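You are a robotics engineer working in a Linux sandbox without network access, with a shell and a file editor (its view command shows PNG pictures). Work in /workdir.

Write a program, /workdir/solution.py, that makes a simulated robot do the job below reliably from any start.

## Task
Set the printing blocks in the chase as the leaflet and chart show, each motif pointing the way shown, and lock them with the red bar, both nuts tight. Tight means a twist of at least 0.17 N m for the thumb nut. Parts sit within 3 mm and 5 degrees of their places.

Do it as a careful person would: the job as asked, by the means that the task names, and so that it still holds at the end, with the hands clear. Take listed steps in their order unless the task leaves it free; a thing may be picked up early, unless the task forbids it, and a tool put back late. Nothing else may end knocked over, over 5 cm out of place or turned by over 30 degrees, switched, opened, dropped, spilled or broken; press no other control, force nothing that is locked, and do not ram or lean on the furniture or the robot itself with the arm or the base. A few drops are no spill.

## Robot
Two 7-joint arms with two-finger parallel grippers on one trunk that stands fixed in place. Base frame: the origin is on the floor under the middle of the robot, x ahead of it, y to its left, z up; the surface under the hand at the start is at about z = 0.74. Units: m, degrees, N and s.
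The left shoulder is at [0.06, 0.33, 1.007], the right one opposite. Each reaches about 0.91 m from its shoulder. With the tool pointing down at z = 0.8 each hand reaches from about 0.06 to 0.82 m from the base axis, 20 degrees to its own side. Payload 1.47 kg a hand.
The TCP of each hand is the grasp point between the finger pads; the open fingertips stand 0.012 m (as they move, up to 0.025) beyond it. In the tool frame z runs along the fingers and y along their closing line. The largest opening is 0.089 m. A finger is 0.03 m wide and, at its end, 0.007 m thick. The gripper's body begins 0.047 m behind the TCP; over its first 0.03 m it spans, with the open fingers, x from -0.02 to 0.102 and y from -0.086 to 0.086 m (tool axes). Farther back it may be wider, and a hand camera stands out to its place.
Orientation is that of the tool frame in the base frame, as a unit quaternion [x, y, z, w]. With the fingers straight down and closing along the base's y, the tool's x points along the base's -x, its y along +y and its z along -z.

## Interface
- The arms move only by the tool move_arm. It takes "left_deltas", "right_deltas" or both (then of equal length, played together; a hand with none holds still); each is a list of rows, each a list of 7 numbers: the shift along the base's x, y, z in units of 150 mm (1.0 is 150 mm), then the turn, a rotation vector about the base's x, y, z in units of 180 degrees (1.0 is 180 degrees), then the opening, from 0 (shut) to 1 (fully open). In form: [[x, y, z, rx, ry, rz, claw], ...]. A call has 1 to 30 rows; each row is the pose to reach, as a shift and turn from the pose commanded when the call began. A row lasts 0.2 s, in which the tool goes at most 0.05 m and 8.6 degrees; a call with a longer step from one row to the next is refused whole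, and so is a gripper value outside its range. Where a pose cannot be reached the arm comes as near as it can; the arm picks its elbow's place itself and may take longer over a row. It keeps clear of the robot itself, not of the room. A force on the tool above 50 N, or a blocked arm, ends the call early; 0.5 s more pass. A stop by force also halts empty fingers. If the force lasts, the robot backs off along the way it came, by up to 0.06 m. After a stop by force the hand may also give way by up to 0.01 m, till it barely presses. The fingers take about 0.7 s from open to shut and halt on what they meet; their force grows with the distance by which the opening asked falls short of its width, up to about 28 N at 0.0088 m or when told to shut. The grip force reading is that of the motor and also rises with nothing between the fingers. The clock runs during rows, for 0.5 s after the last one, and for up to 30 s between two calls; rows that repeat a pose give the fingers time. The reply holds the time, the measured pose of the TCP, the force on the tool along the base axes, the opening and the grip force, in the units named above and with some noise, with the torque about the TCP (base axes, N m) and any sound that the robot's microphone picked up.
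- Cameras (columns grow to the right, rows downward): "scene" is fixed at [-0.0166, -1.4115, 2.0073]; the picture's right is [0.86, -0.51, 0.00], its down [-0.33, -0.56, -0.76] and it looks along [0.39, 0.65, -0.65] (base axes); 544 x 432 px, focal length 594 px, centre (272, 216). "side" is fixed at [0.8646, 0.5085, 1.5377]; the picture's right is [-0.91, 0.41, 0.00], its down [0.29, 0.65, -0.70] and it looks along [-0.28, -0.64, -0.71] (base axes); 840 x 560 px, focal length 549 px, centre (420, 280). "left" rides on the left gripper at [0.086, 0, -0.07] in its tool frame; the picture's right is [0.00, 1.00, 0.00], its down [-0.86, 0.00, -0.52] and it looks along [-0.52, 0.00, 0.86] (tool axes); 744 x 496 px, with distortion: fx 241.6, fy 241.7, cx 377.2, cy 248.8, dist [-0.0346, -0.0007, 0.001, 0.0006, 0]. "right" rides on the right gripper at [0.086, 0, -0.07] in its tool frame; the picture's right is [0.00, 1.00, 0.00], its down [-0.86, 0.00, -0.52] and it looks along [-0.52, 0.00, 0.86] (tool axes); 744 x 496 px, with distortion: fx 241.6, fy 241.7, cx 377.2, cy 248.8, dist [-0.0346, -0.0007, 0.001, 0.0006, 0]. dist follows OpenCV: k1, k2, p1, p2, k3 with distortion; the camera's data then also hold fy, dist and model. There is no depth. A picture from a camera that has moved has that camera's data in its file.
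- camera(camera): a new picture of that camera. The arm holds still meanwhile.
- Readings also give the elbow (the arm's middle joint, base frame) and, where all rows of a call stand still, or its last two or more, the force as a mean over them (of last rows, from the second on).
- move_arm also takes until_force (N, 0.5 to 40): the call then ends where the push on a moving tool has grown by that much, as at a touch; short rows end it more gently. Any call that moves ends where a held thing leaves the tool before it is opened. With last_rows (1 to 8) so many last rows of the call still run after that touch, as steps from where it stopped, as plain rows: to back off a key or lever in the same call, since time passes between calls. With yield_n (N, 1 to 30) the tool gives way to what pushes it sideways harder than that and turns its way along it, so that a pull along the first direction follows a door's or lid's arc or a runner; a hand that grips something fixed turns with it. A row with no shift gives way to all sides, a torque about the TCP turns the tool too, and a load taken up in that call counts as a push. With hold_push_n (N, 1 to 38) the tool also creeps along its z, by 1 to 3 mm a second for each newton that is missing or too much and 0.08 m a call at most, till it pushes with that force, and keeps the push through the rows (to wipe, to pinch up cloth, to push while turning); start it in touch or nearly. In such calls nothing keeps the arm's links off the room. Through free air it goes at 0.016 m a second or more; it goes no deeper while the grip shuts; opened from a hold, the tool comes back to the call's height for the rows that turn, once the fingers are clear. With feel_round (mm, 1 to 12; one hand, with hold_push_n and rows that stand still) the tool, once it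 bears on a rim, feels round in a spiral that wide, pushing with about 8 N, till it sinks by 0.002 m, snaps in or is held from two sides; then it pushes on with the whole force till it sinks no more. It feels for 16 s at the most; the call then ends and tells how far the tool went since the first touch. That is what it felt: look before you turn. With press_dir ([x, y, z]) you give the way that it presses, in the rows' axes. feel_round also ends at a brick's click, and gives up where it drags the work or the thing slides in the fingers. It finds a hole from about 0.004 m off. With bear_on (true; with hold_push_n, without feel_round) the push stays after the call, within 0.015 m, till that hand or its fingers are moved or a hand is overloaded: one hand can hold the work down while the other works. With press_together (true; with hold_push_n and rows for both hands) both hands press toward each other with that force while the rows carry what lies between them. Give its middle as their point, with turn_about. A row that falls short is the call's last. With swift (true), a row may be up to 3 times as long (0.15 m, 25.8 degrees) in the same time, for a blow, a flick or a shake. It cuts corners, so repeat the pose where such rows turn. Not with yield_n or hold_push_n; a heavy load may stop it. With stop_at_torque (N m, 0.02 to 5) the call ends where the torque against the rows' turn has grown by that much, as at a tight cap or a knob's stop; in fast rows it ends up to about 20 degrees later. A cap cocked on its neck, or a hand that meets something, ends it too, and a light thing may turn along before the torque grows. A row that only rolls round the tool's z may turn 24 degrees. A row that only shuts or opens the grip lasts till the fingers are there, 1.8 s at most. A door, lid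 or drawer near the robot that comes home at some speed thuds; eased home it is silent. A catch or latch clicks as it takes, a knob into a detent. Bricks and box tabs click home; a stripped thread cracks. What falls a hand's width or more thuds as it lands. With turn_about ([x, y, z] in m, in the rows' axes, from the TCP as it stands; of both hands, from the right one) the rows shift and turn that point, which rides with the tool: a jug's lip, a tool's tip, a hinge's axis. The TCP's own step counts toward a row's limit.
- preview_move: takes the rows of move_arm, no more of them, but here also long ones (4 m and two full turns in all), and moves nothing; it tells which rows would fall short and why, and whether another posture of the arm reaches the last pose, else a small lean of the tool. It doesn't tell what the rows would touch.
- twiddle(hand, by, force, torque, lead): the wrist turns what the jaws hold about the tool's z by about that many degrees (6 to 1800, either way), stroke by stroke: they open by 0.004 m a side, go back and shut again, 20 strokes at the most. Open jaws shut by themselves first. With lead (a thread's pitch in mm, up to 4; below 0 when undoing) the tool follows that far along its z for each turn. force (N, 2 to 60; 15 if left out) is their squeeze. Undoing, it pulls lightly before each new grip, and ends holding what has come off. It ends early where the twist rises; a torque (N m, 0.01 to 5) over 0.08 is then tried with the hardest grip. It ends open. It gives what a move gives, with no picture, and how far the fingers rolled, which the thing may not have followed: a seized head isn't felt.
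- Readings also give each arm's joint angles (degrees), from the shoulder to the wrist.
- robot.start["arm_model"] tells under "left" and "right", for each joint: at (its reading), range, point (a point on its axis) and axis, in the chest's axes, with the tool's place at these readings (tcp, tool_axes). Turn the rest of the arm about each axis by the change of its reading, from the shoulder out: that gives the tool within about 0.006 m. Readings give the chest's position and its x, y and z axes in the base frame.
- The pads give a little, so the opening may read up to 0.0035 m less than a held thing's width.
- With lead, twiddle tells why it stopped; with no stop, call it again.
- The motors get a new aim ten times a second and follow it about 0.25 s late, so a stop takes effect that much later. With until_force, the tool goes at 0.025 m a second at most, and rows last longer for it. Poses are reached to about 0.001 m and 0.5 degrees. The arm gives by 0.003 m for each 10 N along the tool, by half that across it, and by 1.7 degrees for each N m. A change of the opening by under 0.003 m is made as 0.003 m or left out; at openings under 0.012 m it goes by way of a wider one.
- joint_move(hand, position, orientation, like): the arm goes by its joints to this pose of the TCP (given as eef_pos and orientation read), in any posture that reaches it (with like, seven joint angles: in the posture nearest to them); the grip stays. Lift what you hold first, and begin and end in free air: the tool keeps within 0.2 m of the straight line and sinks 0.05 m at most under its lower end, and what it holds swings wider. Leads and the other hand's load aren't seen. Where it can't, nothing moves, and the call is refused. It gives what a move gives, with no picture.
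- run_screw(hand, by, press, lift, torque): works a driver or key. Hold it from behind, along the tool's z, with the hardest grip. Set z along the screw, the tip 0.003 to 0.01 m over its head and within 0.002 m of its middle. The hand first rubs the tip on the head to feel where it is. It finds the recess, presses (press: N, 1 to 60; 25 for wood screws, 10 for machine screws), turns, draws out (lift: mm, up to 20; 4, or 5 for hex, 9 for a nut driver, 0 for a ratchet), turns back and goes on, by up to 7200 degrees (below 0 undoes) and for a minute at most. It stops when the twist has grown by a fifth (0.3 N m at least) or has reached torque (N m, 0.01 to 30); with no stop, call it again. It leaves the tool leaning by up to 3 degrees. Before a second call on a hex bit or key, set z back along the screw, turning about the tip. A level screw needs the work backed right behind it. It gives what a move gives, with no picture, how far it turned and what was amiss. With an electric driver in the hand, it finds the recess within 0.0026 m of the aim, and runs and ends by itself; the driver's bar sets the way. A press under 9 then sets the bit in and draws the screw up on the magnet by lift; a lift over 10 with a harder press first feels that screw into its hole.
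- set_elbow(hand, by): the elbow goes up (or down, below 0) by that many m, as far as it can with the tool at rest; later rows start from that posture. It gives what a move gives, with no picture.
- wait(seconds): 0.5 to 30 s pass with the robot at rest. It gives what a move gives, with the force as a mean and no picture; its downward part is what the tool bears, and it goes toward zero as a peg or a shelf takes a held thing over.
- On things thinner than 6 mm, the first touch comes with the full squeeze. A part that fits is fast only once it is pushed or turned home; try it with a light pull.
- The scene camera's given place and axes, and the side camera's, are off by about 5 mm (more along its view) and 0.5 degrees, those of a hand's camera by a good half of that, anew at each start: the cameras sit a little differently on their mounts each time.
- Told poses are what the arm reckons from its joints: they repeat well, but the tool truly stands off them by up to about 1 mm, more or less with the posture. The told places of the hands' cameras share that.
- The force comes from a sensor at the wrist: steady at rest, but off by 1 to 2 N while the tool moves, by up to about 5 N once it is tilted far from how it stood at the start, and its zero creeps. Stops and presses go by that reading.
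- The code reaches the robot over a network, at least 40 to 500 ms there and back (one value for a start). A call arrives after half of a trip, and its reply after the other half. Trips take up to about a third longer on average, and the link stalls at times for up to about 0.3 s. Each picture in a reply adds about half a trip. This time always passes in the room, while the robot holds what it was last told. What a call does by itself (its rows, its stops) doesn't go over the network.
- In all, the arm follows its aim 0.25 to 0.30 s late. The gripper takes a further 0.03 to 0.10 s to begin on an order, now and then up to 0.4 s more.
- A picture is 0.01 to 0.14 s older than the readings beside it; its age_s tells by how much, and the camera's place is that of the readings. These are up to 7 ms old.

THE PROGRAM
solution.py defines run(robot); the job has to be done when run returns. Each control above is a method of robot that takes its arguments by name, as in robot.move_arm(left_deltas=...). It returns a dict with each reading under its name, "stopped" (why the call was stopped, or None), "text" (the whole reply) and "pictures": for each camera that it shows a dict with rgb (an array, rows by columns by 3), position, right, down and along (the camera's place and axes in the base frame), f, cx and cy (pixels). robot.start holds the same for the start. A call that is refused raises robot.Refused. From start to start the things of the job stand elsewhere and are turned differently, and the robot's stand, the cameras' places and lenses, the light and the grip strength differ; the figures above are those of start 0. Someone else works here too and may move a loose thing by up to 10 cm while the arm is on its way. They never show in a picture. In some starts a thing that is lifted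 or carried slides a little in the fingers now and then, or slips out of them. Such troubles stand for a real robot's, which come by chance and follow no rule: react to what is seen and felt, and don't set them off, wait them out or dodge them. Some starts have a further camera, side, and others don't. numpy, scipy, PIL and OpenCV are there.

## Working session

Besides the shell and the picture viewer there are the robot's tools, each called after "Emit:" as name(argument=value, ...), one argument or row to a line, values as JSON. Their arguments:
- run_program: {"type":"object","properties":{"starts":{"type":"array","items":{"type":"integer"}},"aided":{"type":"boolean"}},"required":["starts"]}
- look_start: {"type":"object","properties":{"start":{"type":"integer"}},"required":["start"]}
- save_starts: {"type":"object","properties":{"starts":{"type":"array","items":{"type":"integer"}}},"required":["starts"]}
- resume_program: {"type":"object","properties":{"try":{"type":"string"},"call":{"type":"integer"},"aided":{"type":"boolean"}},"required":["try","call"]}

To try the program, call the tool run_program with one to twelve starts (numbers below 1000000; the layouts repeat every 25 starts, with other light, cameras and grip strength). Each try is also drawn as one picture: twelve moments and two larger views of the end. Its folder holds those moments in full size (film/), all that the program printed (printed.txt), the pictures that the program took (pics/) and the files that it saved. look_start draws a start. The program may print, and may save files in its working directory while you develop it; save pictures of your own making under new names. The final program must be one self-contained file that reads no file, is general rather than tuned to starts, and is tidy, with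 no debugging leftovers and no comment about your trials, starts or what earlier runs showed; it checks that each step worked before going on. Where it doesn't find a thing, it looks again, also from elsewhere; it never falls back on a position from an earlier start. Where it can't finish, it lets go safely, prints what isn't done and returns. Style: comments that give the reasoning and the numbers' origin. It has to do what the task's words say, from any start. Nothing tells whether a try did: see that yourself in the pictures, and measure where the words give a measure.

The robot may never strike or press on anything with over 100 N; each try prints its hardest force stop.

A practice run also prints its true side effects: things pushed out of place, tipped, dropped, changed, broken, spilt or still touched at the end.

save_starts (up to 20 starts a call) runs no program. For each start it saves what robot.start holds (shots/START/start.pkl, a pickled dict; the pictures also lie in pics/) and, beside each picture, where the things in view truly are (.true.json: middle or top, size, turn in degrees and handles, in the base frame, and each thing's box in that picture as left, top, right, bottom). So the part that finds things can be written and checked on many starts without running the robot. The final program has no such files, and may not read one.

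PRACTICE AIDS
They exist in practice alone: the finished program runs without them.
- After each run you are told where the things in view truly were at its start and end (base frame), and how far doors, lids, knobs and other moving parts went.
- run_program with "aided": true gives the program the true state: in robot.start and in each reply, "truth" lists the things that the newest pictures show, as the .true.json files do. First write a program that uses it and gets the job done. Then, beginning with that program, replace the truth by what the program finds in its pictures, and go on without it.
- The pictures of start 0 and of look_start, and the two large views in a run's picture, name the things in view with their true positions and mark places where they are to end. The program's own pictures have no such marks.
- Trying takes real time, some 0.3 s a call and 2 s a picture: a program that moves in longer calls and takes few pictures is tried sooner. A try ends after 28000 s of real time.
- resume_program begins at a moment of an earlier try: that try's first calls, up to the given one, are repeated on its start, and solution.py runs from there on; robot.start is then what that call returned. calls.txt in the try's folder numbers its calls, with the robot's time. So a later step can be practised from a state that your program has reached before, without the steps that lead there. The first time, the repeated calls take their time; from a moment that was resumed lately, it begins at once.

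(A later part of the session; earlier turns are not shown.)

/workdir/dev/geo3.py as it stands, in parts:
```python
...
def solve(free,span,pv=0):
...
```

```bash
mkdir -p /workdir/src; cd /workdir/src; cat > 1_shapes.py <<'E'
"""Set a half-drop repeat of printing blocks in the chase and lock it with the bar and two nuts.

The hand cameras find the parts by their patterns and measure them by fitting edge models.
The job follows the leaflet: spacers, columns 1 to 4, bar, nuts. Each part is looked at just
before it is gripped, looked at again in the fingers over its place, put in by touch and
checked in a further picture. A part that can't go straight to its place (too far away, or
turned so that the wrist can't follow) is first set down at a better spot.

Units are metres, degrees and newtons. A pose is a 4 x 4 matrix in the base frame.
"""
import itertools

import cv2
import numpy as np
from scipy import ndimage
from scipy.spatial.transform import Rotation

MM = 0.001

# ---------------------------------------------------------------------------------------------
# The kit. Sizes are measured in close-up pictures and by touch. Each part's frame has its
# origin under it; x is the way that a motif points, or the way to the chase's numbered head.
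# ---------------------------------------------------------------------------------------------
TABLE = 0.74              # nominal height; each arm feels for its own reading of it
PLATE = 8 * MM            # the chase's floor above the table
RAIL_TOP = 16 * MM        # rails and head wall above the table; the rails have 2 mm chamfers
PITCH = 62 * MM           # from lane to lane; a lane is 0.8 mm wider than a block
STUD_X, STUD_Y = -178 * MM, 85 * MM     # from the middle of the head wall's inner face
STUD_TOP = 28 * MM        # above the table
BAR_THICK = 10 * MM
MOTIFS = ("flower", "leaf", "tulip")

# The chart, from the head down: (motif, the way it points in degrees). Columns 2 and 4 begin
# with a half spacer and have their motifs upside down.
ODD_COLUMN = (("flower", 0), ("leaf", 0), ("tulip", 0))
EVEN_COLUMN = (("tulip", 180), ("flower", 0), ("leaf", 180))


def pose(x=0.0, y=0.0, z=0.0, yaw=0.0):
    T = np.eye(4)
    c, s = np.cos(np.radians(yaw)), np.sin(np.radians(yaw))
    T[:2, :2] = [[c, -s], [s, c]]
    T[:3, 3] = x, y, z
    return T


def small_move(d):
    """The pose of a shift d[:3] and a rotation vector d[3:] (radians)."""
    T = np.eye(4)
    T[:3, :3] = Rotation.from_rotvec(d[3:]).as_matrix()
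    T[:3, 3] = d[:3]
    return T


def shifted(T, by):
    T = T.copy()
    T[:3, 3] += by
    return T


def raised(T, dz):
    return shifted(T, (0, 0, dz))


def inv(T):
    return np.linalg.inv(T)


def transform(T, points):
    return np.asarray(points) @ T[:3, :3].T + T[:3, 3]


def yaw_of(T):
    return np.degrees(np.arctan2(T[1, 0], T[0, 0]))


def tilt_of(T):
    return np.degrees(np.arccos(np.clip(T[2, 2], -1, 1)))


def wrap(angle, period=360.0):
    return (angle + period / 2) % period - period / 2


def apart(A, B):
    """Distance between two poses as seen from above."""
    return np.hypot(*(A[:2, 3] - B[:2, 3]))


def turn_between(A, B):
    return np.degrees(Rotation.from_matrix(A[:3, :3].T @ B[:3, :3]).magnitude())


class Shape:
    """A part as solid boxes (for hiding and clearance) and as points on its visible edges.

    Each edge point has a direction and the normal of a face that has to look at the camera;
    with a second normal, that face has to look away, so that the edge is an outline.
    """

    def __init__(self, top, symmetry, spacing):
        self.top = top * MM             # height of the face that carries the pattern
        self.symmetry = symmetry        # the turn after which the part looks the same
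        self.spacing = spacing
        self.boxes = np.zeros((0, 2, 3))
        self.edges = np.zeros((0, 4, 3))

    def box(self, x0, x1, y0, y1, z0, z1):
        self.boxes = np.vstack([self.boxes, np.array([[[x0, y0, z0], [x1, y1, z1]]]) * MM])

    def line(self, a, b, facing=(0, 0, 1), away=(0, 0, 0)):
        a, b = np.array(a, float), np.array(b, float)
        length = np.linalg.norm(b - a)
        steps = np.linspace(0, 1, max(int(length / self.spacing), 1) + 2)[1:-1]
        points = [((a + t * (b - a)) * MM, (b - a) / length, facing, away) for t in steps]
        self.edges = np.vstack([self.edges, points])

    def rim(self, x0, x1, y0, y1, z, slope=0, outline=False, skip=None):
        """A level rectangle; the face beside each edge slopes outward by `slope` degrees."""
        s, c = np.sin(np.radians(slope)), np.cos(np.radians(slope))
        sides = {"-x": ((x0, y0), (x0, y1), (-1, 0)), "+x": ((x1, y0), (x1, y1), (1, 0)),
                 "-y": ((x0, y0), (x1, y0), (0, -1)), "+y": ((x0, y1), (x1, y1), (0, 1))}
        for name, (a, b, (nx, ny)) in sides.items():
            if name != skip:
                self.line((*a, z), (*b, z), (nx * s, ny * s, c), (nx * outline, ny * outline, 0))

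    def ring(self, x, y, z, radius, count, wall=False):
        for a in np.arange(count) * 2 * np.pi / count:
            out = np.array([np.cos(a), np.sin(a), 0])
            middle, along = (x, y, z) + radius * out, np.array([-out[1], out[0], 0]) * 0.1
            self.line(middle - along, middle + along, out if wall else (0, 0, 1))


def make_shapes():
    """The numbers here are millimetres."""
    block = Shape(top=22.3, symmetry=360, spacing=2)
    block.box(-20, 20, -20, 20, 0, 23)
    block.rim(-19.6, 19.6, -19.6, 19.6, 21.3)           # the white face; the motif stands on it
    block.rim(-20, 20, -20, 20, 0, slope=90)
    flower = Shape(top=22.3, symmetry=90, spacing=2)
    flower.boxes, flower.edges = block.boxes, block.edges

    spacer = Shape(top=15, symmetry=180, spacing=2)
    spacer.box(-10, 10, -20, 20, 0, 15)
    spacer.rim(-9.8, 9.8, -19.8, 19.8, 14.8)
    spacer.rim(-10, 10, -20, 20, 0, slope=90)
    for x, y in itertools.product((-1, 1), repeat=2):
        spacer.line((10 * x, 20 * y, 0), (10 * x, 20 * y, 15), (x, 0, 0), (0, y, 0))
        spacer.line((10 * x, 20 * y, 0), (10 * x, 20 * y, 15), (0, y, 0), (x, 0, 0))

    nut = Shape(top=12, symmetry=1, spacing=2)
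    nut.box(-12, 12, -12, 12, 0, 12)
    nut.ring(0, 0, 12, 12.3, 40)
    nut.ring(0, 0, 12, 3.3, 12)
    nut.ring(0, 0, 0, 12.3, 40, wall=True)

    bar = Shape(top=10, symmetry=360, spacing=3)        # its origin lies between the two holes
    bar.box(-16, 36, -115, 115, 0, 10)
    bar.box(-6, 6, -30, 30, 10, 22)                     # the handle
    bar.rim(-16.1, 36.1, -115.1, 115.1, 9.8, skip="+x")
    bar.rim(-16.1, 36.1, -115.1, 115.1, 0, slope=90, skip="+x")
    for y0, y1 in ((-115, -50.6), (-11.4, 73.4)):
        bar.line((36.1, y0, 9.8), (36.1, y1, 9.8))
    for y in (93, -31):                                 # the teeth for lanes 1 and 3
        bar.box(36, 56, y - 19.6, y + 19.6, 0, 10)
        bar.rim(36.1, 56.1, y - 19.6, y + 19.6, 9.8, skip="-x")
    for y in (-85, 85):
        bar.ring(0, y, 9.8, 3.2, 12)

    chase = Shape(top=15, symmetry=360, spacing=5)
    chase.box(-198, 14, -128, 128, 0, 6.5)
    chase.box(0, 14, -128, 128, 0, 14.6)
    chase.rim(-197.7, -141, -127.8, 127.8, 6.5, outline=True, skip="+x")
    chase.rim(0, 13.8, -127.8, 127.8, 14.6, outline=True)
    for y0, y1 in RAILS:
        chase.box(-140, 0, y0, y1, 0, 14)
        chase.rim(-138, -2, y0 + 2, y1 - 2, 15.7)
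        chase.rim(-140, 0, y0, y1, 13.7, slope=45, skip="+x")
    for y in (-1, 1):
        chase.box(-181, -175, 85 * y - 3, 85 * y + 3, 0, 28)        # stud
        chase.box(-87, -63, 137 * y - 10, 137 * y + 10, 0, 9)       # screwed-down lug
    return {"flower": flower, "leaf": block, "tulip": block, "spacer": spacer, "nut": nut,
            "bar": bar, "chase": chase}


RAILS = ((-128, -113.4), (-72.6, -51.4), (-10.6, 10.6), (51.4, 72.6), (113.4, 128))    # mm
SHAPES = make_shapes()


class Thing:
    """A part as last seen; `score` is how well the picture matched."""

    def __init__(self, kind, T, score=1.0):
        self.kind, self.T, self.score = kind, T, score
        self.shape = SHAPES[kind]

    def distance(self, points):
        """How far the nearest of the points is from the part (0 if inside)."""
        local = transform(inv(self.T), points)[:, None]
        boxes = self.shape.boxes
        outside = np.maximum(np.maximum(boxes[:, 0] - local, local - boxes[:, 1]), 0)
        return np.linalg.norm(outside, axis=2).min()

    def hides(self, points, eye):
        """Which of the points have this part between them and the eye (slab test)."""
        back = inv(self.T)
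        start = transform(back, points)[:, None]
        ray = transform(back, eye) - start + 1e-9
        lo = (self.shape.boxes[:, 0] + 0.4 * MM - start) / ray
        hi = (self.shape.boxes[:, 1] - 0.4 * MM - start) / ray
        enter, leave = np.minimum(lo, hi).max(2), np.maximum(lo, hi).min(2)
        return ((enter < leave) & (enter > 0) & (enter < 1)).any(1)


def tip_reach(opening):
    """How far the fingertips stand beyond the TCP; felt on the table at several openings."""
    return np.interp(opening / MM, (0, 24, 40, 54, 72, 89), (24.5, 25, 24.2, 22.5, 18.5, 12)) * MM
E
cat > 2_vision.py <<'E'


# ---------------------------------------------------------------------------------------------
# Seeing
# ---------------------------------------------------------------------------------------------
class View:
    """One picture of a hand camera. `mount` corrects the camera's told pose."""

    def __init__(self, picture, tool, opening, mount, table_colour=None):
        self.rgb = picture["rgb"].astype(np.float32)
        self.told = np.eye(4)
        self.told[:3] = np.transpose([picture[k] for k in ("right", "down", "along", "position")])
        self.focal = np.array([picture["f"], picture.get("fy", picture["f"])])
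        self.centre = np.array([picture["cx"], picture["cy"]])
        self.dist = picture.get("dist", np.zeros(5))
        self.tool = tool
        self.set_mount(mount)
        self.clear = self.mask_gripper(opening)
        if table_colour is None:
            table_colour = np.median(self.rgb[self.clear > 0], axis=0)
        self.table_colour = table_colour

    def set_mount(self, mount):
        self.camera = self.told @ mount
        self.eye = self.camera[:3, 3]

    def project(self, points):
        local = (points - self.eye) @ self.camera[:3, :3]
        x, y = np.moveaxis(local[..., :2] / np.maximum(local[..., 2:], MM), -1, 0)
        k1, k2, p1, p2, k3 = self.dist
        r2 = np.minimum(x * x + y * y, 5.0)         # the picture's corners lie at 4.7
        gain = 1 + r2 * (k1 + r2 * (k2 + r2 * k3))
        bent = (x * gain + 2 * p1 * x * y + p2 * (r2 + 2 * x * x),
                y * gain + p1 * (r2 + 2 * y * y) + 2 * p2 * x * y)
        return np.stack(bent, -1) * self.focal + self.centre

    def mask_gripper(self, opening):
        """1 where the picture shows the room, 0 on the hand's own fingers, links and body."""
        half, tip = opening / 2 / MM, tip_reach(opening) / MM
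        boxes = [((-37, 38), (-55, 55), (-80, -45))]
        for side in (-1, 1):
            boxes += [((-17, 17), (side * (half - 0.5), side * (half + 9)), (tip - 25, tip + 2)),
                      ((-17, 17), (side * (half - 0.5), side * (half + 15)), (tip - 60, tip - 12)),
                      ((-22, 24), (side * half, side * (half + 48)), (-80, tip - 33))]
        clear = np.zeros(self.rgb.shape[:2], np.uint8)
        clear[3:-3, 3:-3] = 1
        for box in boxes:
            corners = transform(self.tool, np.array(list(itertools.product(*box))) * MM)
            cv2.fillConvexPoly(clear, cv2.convexHull(self.project(corners).astype(np.int32)), 0)
        return clear

    def sample(self, uv):
        return cv2.remap(self.rgb, uv.astype(np.float32), None, cv2.INTER_LINEAR)

    def shows(self, uv):
        grid = uv.astype(np.float32).reshape(-1, uv.shape[-2], 2)
        return cv2.remap(self.clear, grid, None, cv2.INTER_NEAREST).reshape(uv.shape[:-1]) > 0

    def plan_view(self, T, half, step):
        """The x-y plane of T seen square on: columns run along x and rows along y.

        Colours are divided by the table's, which takes out the camera's cast and brightness.
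        Also returns where the plane is in view; the rest is painted like the table.
        """
        n = int(round(half / step))
        y, x = np.mgrid[-n:n + 1, -n:n + 1] * step
        uv = self.project(transform(T, np.stack([x, y, 0 * x], -1)))
        seen = self.shows(uv)
        colours = self.sample(uv) / self.table_colour
        colours[~seen] = 1
        return colours, seen

    def find_edges(self, thing, others, span):
        """For each visible edge point of the model, the picture's edge within `span` pixels.

        Returns the model points, the edges' pixels and normals, and how many were looked for.
        """
        edges = thing.shape.edges
        points = transform(thing.T, edges[:, 0])
        along, facing, away = (edges[:, k] @ thing.T[:3, :3].T for k in (1, 2, 3))
        sight = self.eye - points
        sight /= np.linalg.norm(sight, axis=1, keepdims=True)
        uv = self.project(points)
        visible = ((sight * facing).sum(1) > 0.15) & ((sight * away).sum(1) <= 0) & self.shows(uv)
        for other in (thing, *others):
            visible[visible] = ~other.hides(points[visible], self.eye)
        if not visible.any():
            return np.zeros((0, 3)), np.zeros((0, 2)), np.zeros((0, 2)), 0
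        uv = uv[visible]
        tangent = self.project(points[visible] + 0.1 * MM * along[visible]) - uv
        tangent /= np.linalg.norm(tangent, axis=1, keepdims=True) + 1e-12
        normal = tangent[:, ::-1] * (1, -1)

        # Colour profiles across the edge, in quarter pixels and three pixels wide against grain.
        offsets = np.arange(-span - 2, span + 2.01, 0.25)
        across = uv[:, None] + normal[:, None] * offsets[:, None]
        profile = sum(self.sample(across + k * tangent[:, None]) for k in (-1, 0, 1)) / 3
        slope = ndimage.gaussian_filter1d(profile / self.table_colour, 2, axis=1, order=1)
        slope = 4 * np.linalg.norm(slope, axis=2)
        before, here, after = slope[:, :-2], slope[:, 1:-1], slope[:, 2:]
        offsets = offsets[1:-1]
        peaks = (here > before) & (here >= after) & (abs(offsets) <= span) & (here > 0.06)
        merit = peaks * np.sqrt(here) * np.exp(-0.5 * (offsets / (0.6 * span)) ** 2)
        row = np.flatnonzero(merit.max(1) > 0)
        best = merit.argmax(1)[row]
        a, b, c = before[row, best], here[row, best], after[row, best]
        shift = offsets[best] + 0.125 * (a - c) / (a - 2 * b + c)
        found = uv[row] + normal[row] * shift[:, None]
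        return edges[visible, 0][row], found, normal[row], len(uv)


def adjust(views, thing, others, sigma, spans, apply):
    """Find the unknowns x that lay the thing's model on the pictures' edges.

    apply(x) moves the thing or the cameras; sigma is how far each unknown may be off before
    looking. The search narrows through `spans`. Returns the share of edges that agree.
    """
    def misfit(x):
        apply(x * sigma)
        return np.concatenate([((view.project(transform(thing.T, p)) - uv) * normal).sum(1)
                               for view, (p, uv, normal, _) in zip(views, marks)])

    x = np.zeros(len(sigma))
    for span in spans:
        apply(x * sigma)
        marks = [view.find_edges(thing, others, span) for view in views]
        for _ in range(3):
            r = misfit(x)
            J = np.transpose([(misfit(x + 0.01 * e) - r) / 0.01 for e in np.eye(len(x))])
            weighted = J.T / (1 + (r / (0.3 * span)) ** 2)      # stray edges count little
            x -= np.linalg.solve(weighted @ J + np.eye(len(x)), weighted @ r + x)
    return (abs(misfit(x)) < 0.9).sum() / max(sum(mark[3] for mark in marks), 20)


def leeway(shift, turn):
    """Priors for a pose, from millimetres and degrees."""
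    return np.concatenate([np.array(shift) * MM, np.radians(turn)])


ON_TABLE = leeway((5, 5, 0.5), (0, 0, 5))       # the arms are true to within about 1 mm


def fit(views, thing, others=(), sigma=ON_TABLE, spans=(4, 2.5, 1.5, 1.5)):
    """The thing with its pose refined by its edges; its score is the share that agree."""
    fitted = Thing(thing.kind, thing.T)

    def apply(x):
        fitted.T = thing.T @ small_move(x)

    fitted.score = adjust(views, fitted, others, sigma, spans, apply)
    return fitted


def calibrate(views, chase, others):
    """Find how the camera sits on its mount, from views of the chase all round the wrist.

    The mount is told to about 3 mm and 0.3 degrees. Turning the wrist moves that error round
    while the chase stays, which tells the two apart. Returns the mount and the chase.
    """
    fitted, mount = Thing("chase", chase.T), np.eye(4)

    def apply(x):
        mount[:] = small_move(x[:6])
        fitted.T = chase.T @ pose(x[6], x[7], 0, x[8])
        for view in views:
            view.set_mount(mount)

    sigma = np.concatenate([leeway((4, 4, 4), (0.3, 0.3, 0.3)), (0.01, 0.01, 3)])
    fitted.score = adjust(views, fitted, others, sigma, (12, 8, 5, 3, 2, 1.5, 1.5), apply)
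    return mount, fitted


def draw_pattern(kind, step):
    """What a part looks like square on, in the measure that `contrast` takes for it."""
    half_x, half_y = {"chase": (215, 145), "bar": (66, 125), "nut": (15, 15),
                      "spacer": (13, 23)}.get(kind, (18.5, 18.5))
    fine = 4
    nx, ny = int(half_x * MM / step), int(half_y * MM / step)
    canvas = np.zeros(((2 * ny + 1) * fine, (2 * nx + 1) * fine), np.float32)

    def fill(points, value=1.0):
        pixels = np.array(points) * MM / step * fine + (np.array(canvas.shape[::-1]) - 1) / 2
        cv2.fillPoly(canvas, [np.round(pixels * 16).astype(np.int32)], value, shift=4)

    def rectangle(x0, x1, y0, y1, value=1.0):
        fill([(x0, y0), (x1, y0), (x1, y1), (x0, y1)], value)

    def oval(a, b, half_width, value=1.0):
        a, b, t = np.array(a), np.array(b), np.linspace(0, 2 * np.pi, 24)[:, None]
        across = (b - a)[::-1] * (1, -1) / np.linalg.norm(b - a)
        fill((a + b) / 2 + (b - a) / 2 * np.cos(t) + across * half_width * np.sin(t), value)

    if kind == "flower":
        oval((-2.7, 0), (2.7, 0), 2.7)
        for a in np.arange(8) * np.pi / 4:
            out = np.array([np.cos(a), np.sin(a)])
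            oval(5.5 * out, 17.8 * out, 3.4)
    elif kind == "leaf":
        rectangle(-18.5, 5, -1, 1)
        oval((3.5, 0), (18.5, 0), 3.8)
        for side in (-1, 1):
            oval((-3.5, 0), (7, 14.5 * side), 3.9)
            oval((-12.5, 0), (-1.3, 16.8 * side), 3.9)
    elif kind == "tulip":
        rectangle(-18, 0, -1, 1)
        for side in (-1, 1):
            fill(np.array([(18, 0), (10.5, 5.8), (17, 12), (3, 10.7), (-3, 5), (-3, 0)]) * (1, side))
            oval((-16, side), (-7, 15.3 * side), 2.8)
    elif kind == "nut":
        oval((-12.3, 0), (12.3, 0), 12.3)
        oval((-3.3, 0), (3.3, 0), 3.3, 0.0)
    elif kind == "spacer":
        rectangle(-11, 11, -21, 21)
        rectangle(-8.6, 8.6, -18.6, 18.6, 0.0)
    elif kind == "bar":
        for (x0, y0, _), (x1, y1, _) in SHAPES["bar"].boxes / MM:
            rectangle(x0, x1, y0, y1)
    else:
        rectangle(-198, 14, -128, 128, -1.0)
        for y0, y1 in RAILS:
            rectangle(-140, 0, y0, y1, 0.0)
    return cv2.resize(canvas, None, fx=1 / fine, fy=1 / fine, interpolation=cv2.INTER_AREA)


def contrast(kind, colours):
    """The measure in which a part stands out from what lies round it."""
    red, green, blue = np.moveaxis(colours, -1, 0)
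    if kind in MOTIFS:                  # each ink is dark in some channel, the face in none
        return -colours.min(-1)
    if kind == "nut":
        return np.minimum(red, green) - blue
    if kind == "bar":
        return np.clip((red - green) / (red + 0.05), 0, 0.55)
    if kind == "chase":                 # the rails shine or don't, so only darkness counts
        return np.minimum(colours.mean(-1), 0.8)
    # A spacer mirrors the room and has no colour of its own: only its edges count.
    dx, dy = (cv2.Sobel(colours, cv2.CV_32F, *d) / 8 for d in ((1, 0), (0, 1)))
    return np.tanh(np.sqrt((dx * dx + dy * dy).mean(-1)) / 0.06)


PATTERN_STEP = {kind: {"chase": 4, "bar": 2.5}.get(kind, 1) * MM for kind in SHAPES}
PATTERNS = {kind: draw_pattern(kind, step) for kind, step in PATTERN_STEP.items()}


def match(view, guess, radius, turn=180):
    """The best match of a part's pattern within `radius` and `turn` of a guess at it."""
    kind, shape = guess.kind, guess.shape
    pattern, step = PATTERNS[kind], PATTERN_STEP[kind]
    margin = int(np.ceil(radius / step))
    size = np.array(pattern.shape[::-1]) + 2 * margin
    colours, _ = view.plan_view(guess.T @ pose(z=shape.top), np.hypot(*size) / 2 * step, step)
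    picture = np.ascontiguousarray(contrast(kind, colours), np.float32)
    turn = min(turn, shape.symmetry / 2)
    best = Thing(kind, guess.T, -1.0)
    for yaw in np.linspace(-turn, turn, 2 * int(turn / 4) + 1):
        R = pose(yaw=yaw)[:2, :2]
        warp = np.column_stack([R, (len(picture) - 1) / 2 - R @ (size - 1) / 2])
        turned = cv2.warpAffine(picture, warp, tuple(map(int, size)),
                                flags=cv2.INTER_LINEAR | cv2.WARP_INVERSE_MAP)
        _, score, _, at = cv2.minMaxLoc(cv2.matchTemplate(turned, pattern, cv2.TM_CCOEFF_NORMED))
        if score > best.score:
            x, y = (np.array(at) - margin) * step
            best = Thing(kind, guess.T @ pose(yaw=yaw) @ pose(x, y), score)
    return best
E
cat > 4_hand.py <<'E'


# ---------------------------------------------------------------------------------------------
# Moving
# ---------------------------------------------------------------------------------------------
FULL_OPENING = 0.0888


def tool_pose(position, heading, lean=0.0):
    """The tool pointing down, its camera toward `heading` and its fingers leaning that way."""
    T = pose(*position)
    T[:3, :3] = Rotation.from_euler("ZYX", (heading, -lean, 180), degrees=True).as_matrix()
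    return T


class Hand:
    """One arm: its readings, its camera and its moves, given as poses of the tool."""

    def __init__(self, robot, name):
        self.robot, self.name = robot, name
        self.side = 1 if name == "left" else -1
        model = robot.start["arm_model"][name]
        self.shoulder = np.add(robot.start["chest position"], model["point"][0])
        self.mount = np.eye(4)
        self.table_colour = None
        self.read(robot.start)
        self.aim = self.T               # the commanded pose, from which rows are counted
        self.asked = self.opening

    def read(self, reply):
        self.T = pose(*reply[self.name + "_eef_pos"])
        self.T[:3, :3] = Rotation.from_quat(reply[self.name + "_orientation"]).as_matrix()
        self.opening = reply[self.name + "_opening"]
        self.force = np.array(reply[self.name + "_ft_force"])
        self.torque = np.array(reply[self.name + "_ft_torque"])
        self.joints = reply[self.name + "_joint angles"]

    def bearing(self, T):
        return np.degrees(np.arctan2(T[1, 3] - self.shoulder[1], T[0, 3] - self.shoulder[0]))

    def wrist_roll(self, T):
        """The last joint's angle, counted like a yaw: 0 with the camera away from the shoulder."""
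        return wrap(yaw_of(T) - self.bearing(T))

    def path(self, start, end, step, extra_yaw=None):
        """Poses from start to end, at most `step` and 8 degrees apart."""
        yaw = wrap(yaw_of(end) - yaw_of(start)) if extra_yaw is None else extra_yaw
        rest = Rotation.from_matrix((pose(yaw=yaw) @ start)[:3, :3].T @ end[:3, :3]).as_rotvec()
        shift = end[:3, 3] - start[:3, 3]
        turn = np.hypot(yaw, np.degrees(np.linalg.norm(rest)))
        count = int(max(np.linalg.norm(shift) / step, turn / 8)) + 1
        poses = []
        for t in np.arange(1, count + 1) / count:
            T = pose(yaw=t * yaw) @ start @ small_move((0, 0, 0, *(t * rest)))
            T[:3, 3] = start[:3, 3] + t * shift
            poses.append(T)
        return poses

    def play(self, poses, **options):
        """Go through the poses. Returns why the arm stopped early, or None."""
        for first in range(0, len(poses), 20):          # 20 rows turn by under 180 degrees
            start, part = self.aim, poses[first:first + 20]
            rows = [[*(T[:3, 3] - start[:3, 3]) / 0.15,
                     *Rotation.from_matrix(T[:3, :3] @ start[:3, :3].T).as_rotvec() / np.pi,
                     min(self.asked / FULL_OPENING, 1.0)] for T in part]
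            rows = np.array(rows).tolist()
            reply = self.robot.move_arm(**{self.name + "_deltas": rows}, **options)
            self.read(reply)
            self.note(reply)
            end = part[-1]
            short = np.linalg.norm(end[:3, 3] - self.T[:3, 3]) > 6 * MM or turn_between(end, self.T) > 3
            if reply["stopped"] or short:
                self.aim = self.T
                return reply["stopped"] or "fell short"
            # Joint friction leaves the tool about 0.5 mm off its aim at random. Leaning a
            # little on the reading takes out what a stop has put into the reckoned aim.
            self.aim = shifted(end, 0.3 * (self.T[:3, 3] - end[:3, 3]))
            self.aim[:3, :3] = Rotation.from_matrix([end[:3, :3], self.T[:3, :3]]).mean((0.7, 0.3)).as_matrix()
        return None

    def note(self, reply):
        pass

    def move(self, *targets, step=0.04, **options):
        poses = []
        for target in targets:
            poses += self.path(poses[-1] if poses else self.aim, target, step)
        return self.play(poses, **options)

    def travel(self, target, height):
        """Go to the target by way of `height`, turning the way that the last joint allows."""
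        up = raised(self.aim, max(height - self.aim[2, 3], 0))
        over = raised(target, max(height - target[2, 3], 0))
        yaw = wrap(yaw_of(over) - yaw_of(up))
        roll = self.side * self.joints[6] + yaw - (self.bearing(over) - self.bearing(up))
        yaw -= 360 * round((roll - self.wrist_roll(over)) / 360)
        poses = self.path(self.aim, up, 0.03) if up[2, 3] > self.aim[2, 3] else []
        poses += self.path(up, over, 0.04, yaw)
        poses += self.path(over, target, 0.03) if over[2, 3] > target[2, 3] else []
        return self.play(poses + [target])

    def set_opening(self, opening):
        self.asked = opening
        return self.play([self.aim])

    def look(self):
        picture = self.robot.camera(camera=self.name)["pictures"][self.name]
        view = View(picture, self.T, self.opening, self.mount, self.table_colour)
        self.table_colour = view.table_colour
        return view
E
cat > /workdir/dev/log.py <<'E'


import pickle as _pk
_shots = []
_look = Hand.look
def _logged_look(self):
    v = _look(self)
    pic = dict(rgb=v.rgb.astype(np.uint8), right=v.told[:3,0], down=v.told[:3,1], along=v.told[:3,2], position=v.told[:3,3],
               f=v.focal[0], fy=v.focal[1], cx=v.centre[0], cy=v.centre[1], dist=v.dist)
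    with open('shots.pkl', 'ab') as f:
        _pk.dump(dict(h=self.name, pic=pic, tool=self.T, opening=self.opening, mount=self.mount.copy(), table=self.table_colour), f)
    _shots.append(1); v.number = len(_shots) - 1
    print('   [shot', v.number, self.name + ']')
    return v
Hand.look = _logged_look
def _note(self, reply):
    extra = [l for l in reply['text'].split('\n') if not any(k in l for k in ('_eef','_ori','_ft_','_open','_grip','_joint','_elbow','chest','clock','joints allow','_mean'))]
    print('   .', reply['clock'], self.name[0], np.round(self.T[:3,3]*1000,1), 'h%.1f' % yaw_of(self.T), 'o%.1f' % (self.opening*1000), self.force, np.round(self.joints).astype(int), ' | '.join(extra)[:260])
Hand.note = _note
E
cat 1_shapes.py 2_vision.py 4_hand.py ../dev/log.py - > ../solution.py <<'E'
def run(robot):
    hands=[Hand(robot,n) for n in('left','right')]
    def park(h): h.asked=0.0; h.travel(tool_pose((.30,.55*h.side,1.0),40*h.side),.98)
    for h in hands: park(h)
    for h in hands:
        for x,y in((.42,.42),(.64,.38),(.64,.10),(.42,.10)):
            h.travel(tool_pose((x,y*h.side,.94),0,25),.94); h.look()
        for a in(135,45,-45,-135):
            T=tool_pose((.58,.05*h.side,.87),0); T=tool_pose(T[:3,3],h.bearing(T)+a)
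            h.travel(T,.87); h.look()
        park(h)
E
```

```text
(no output)
```

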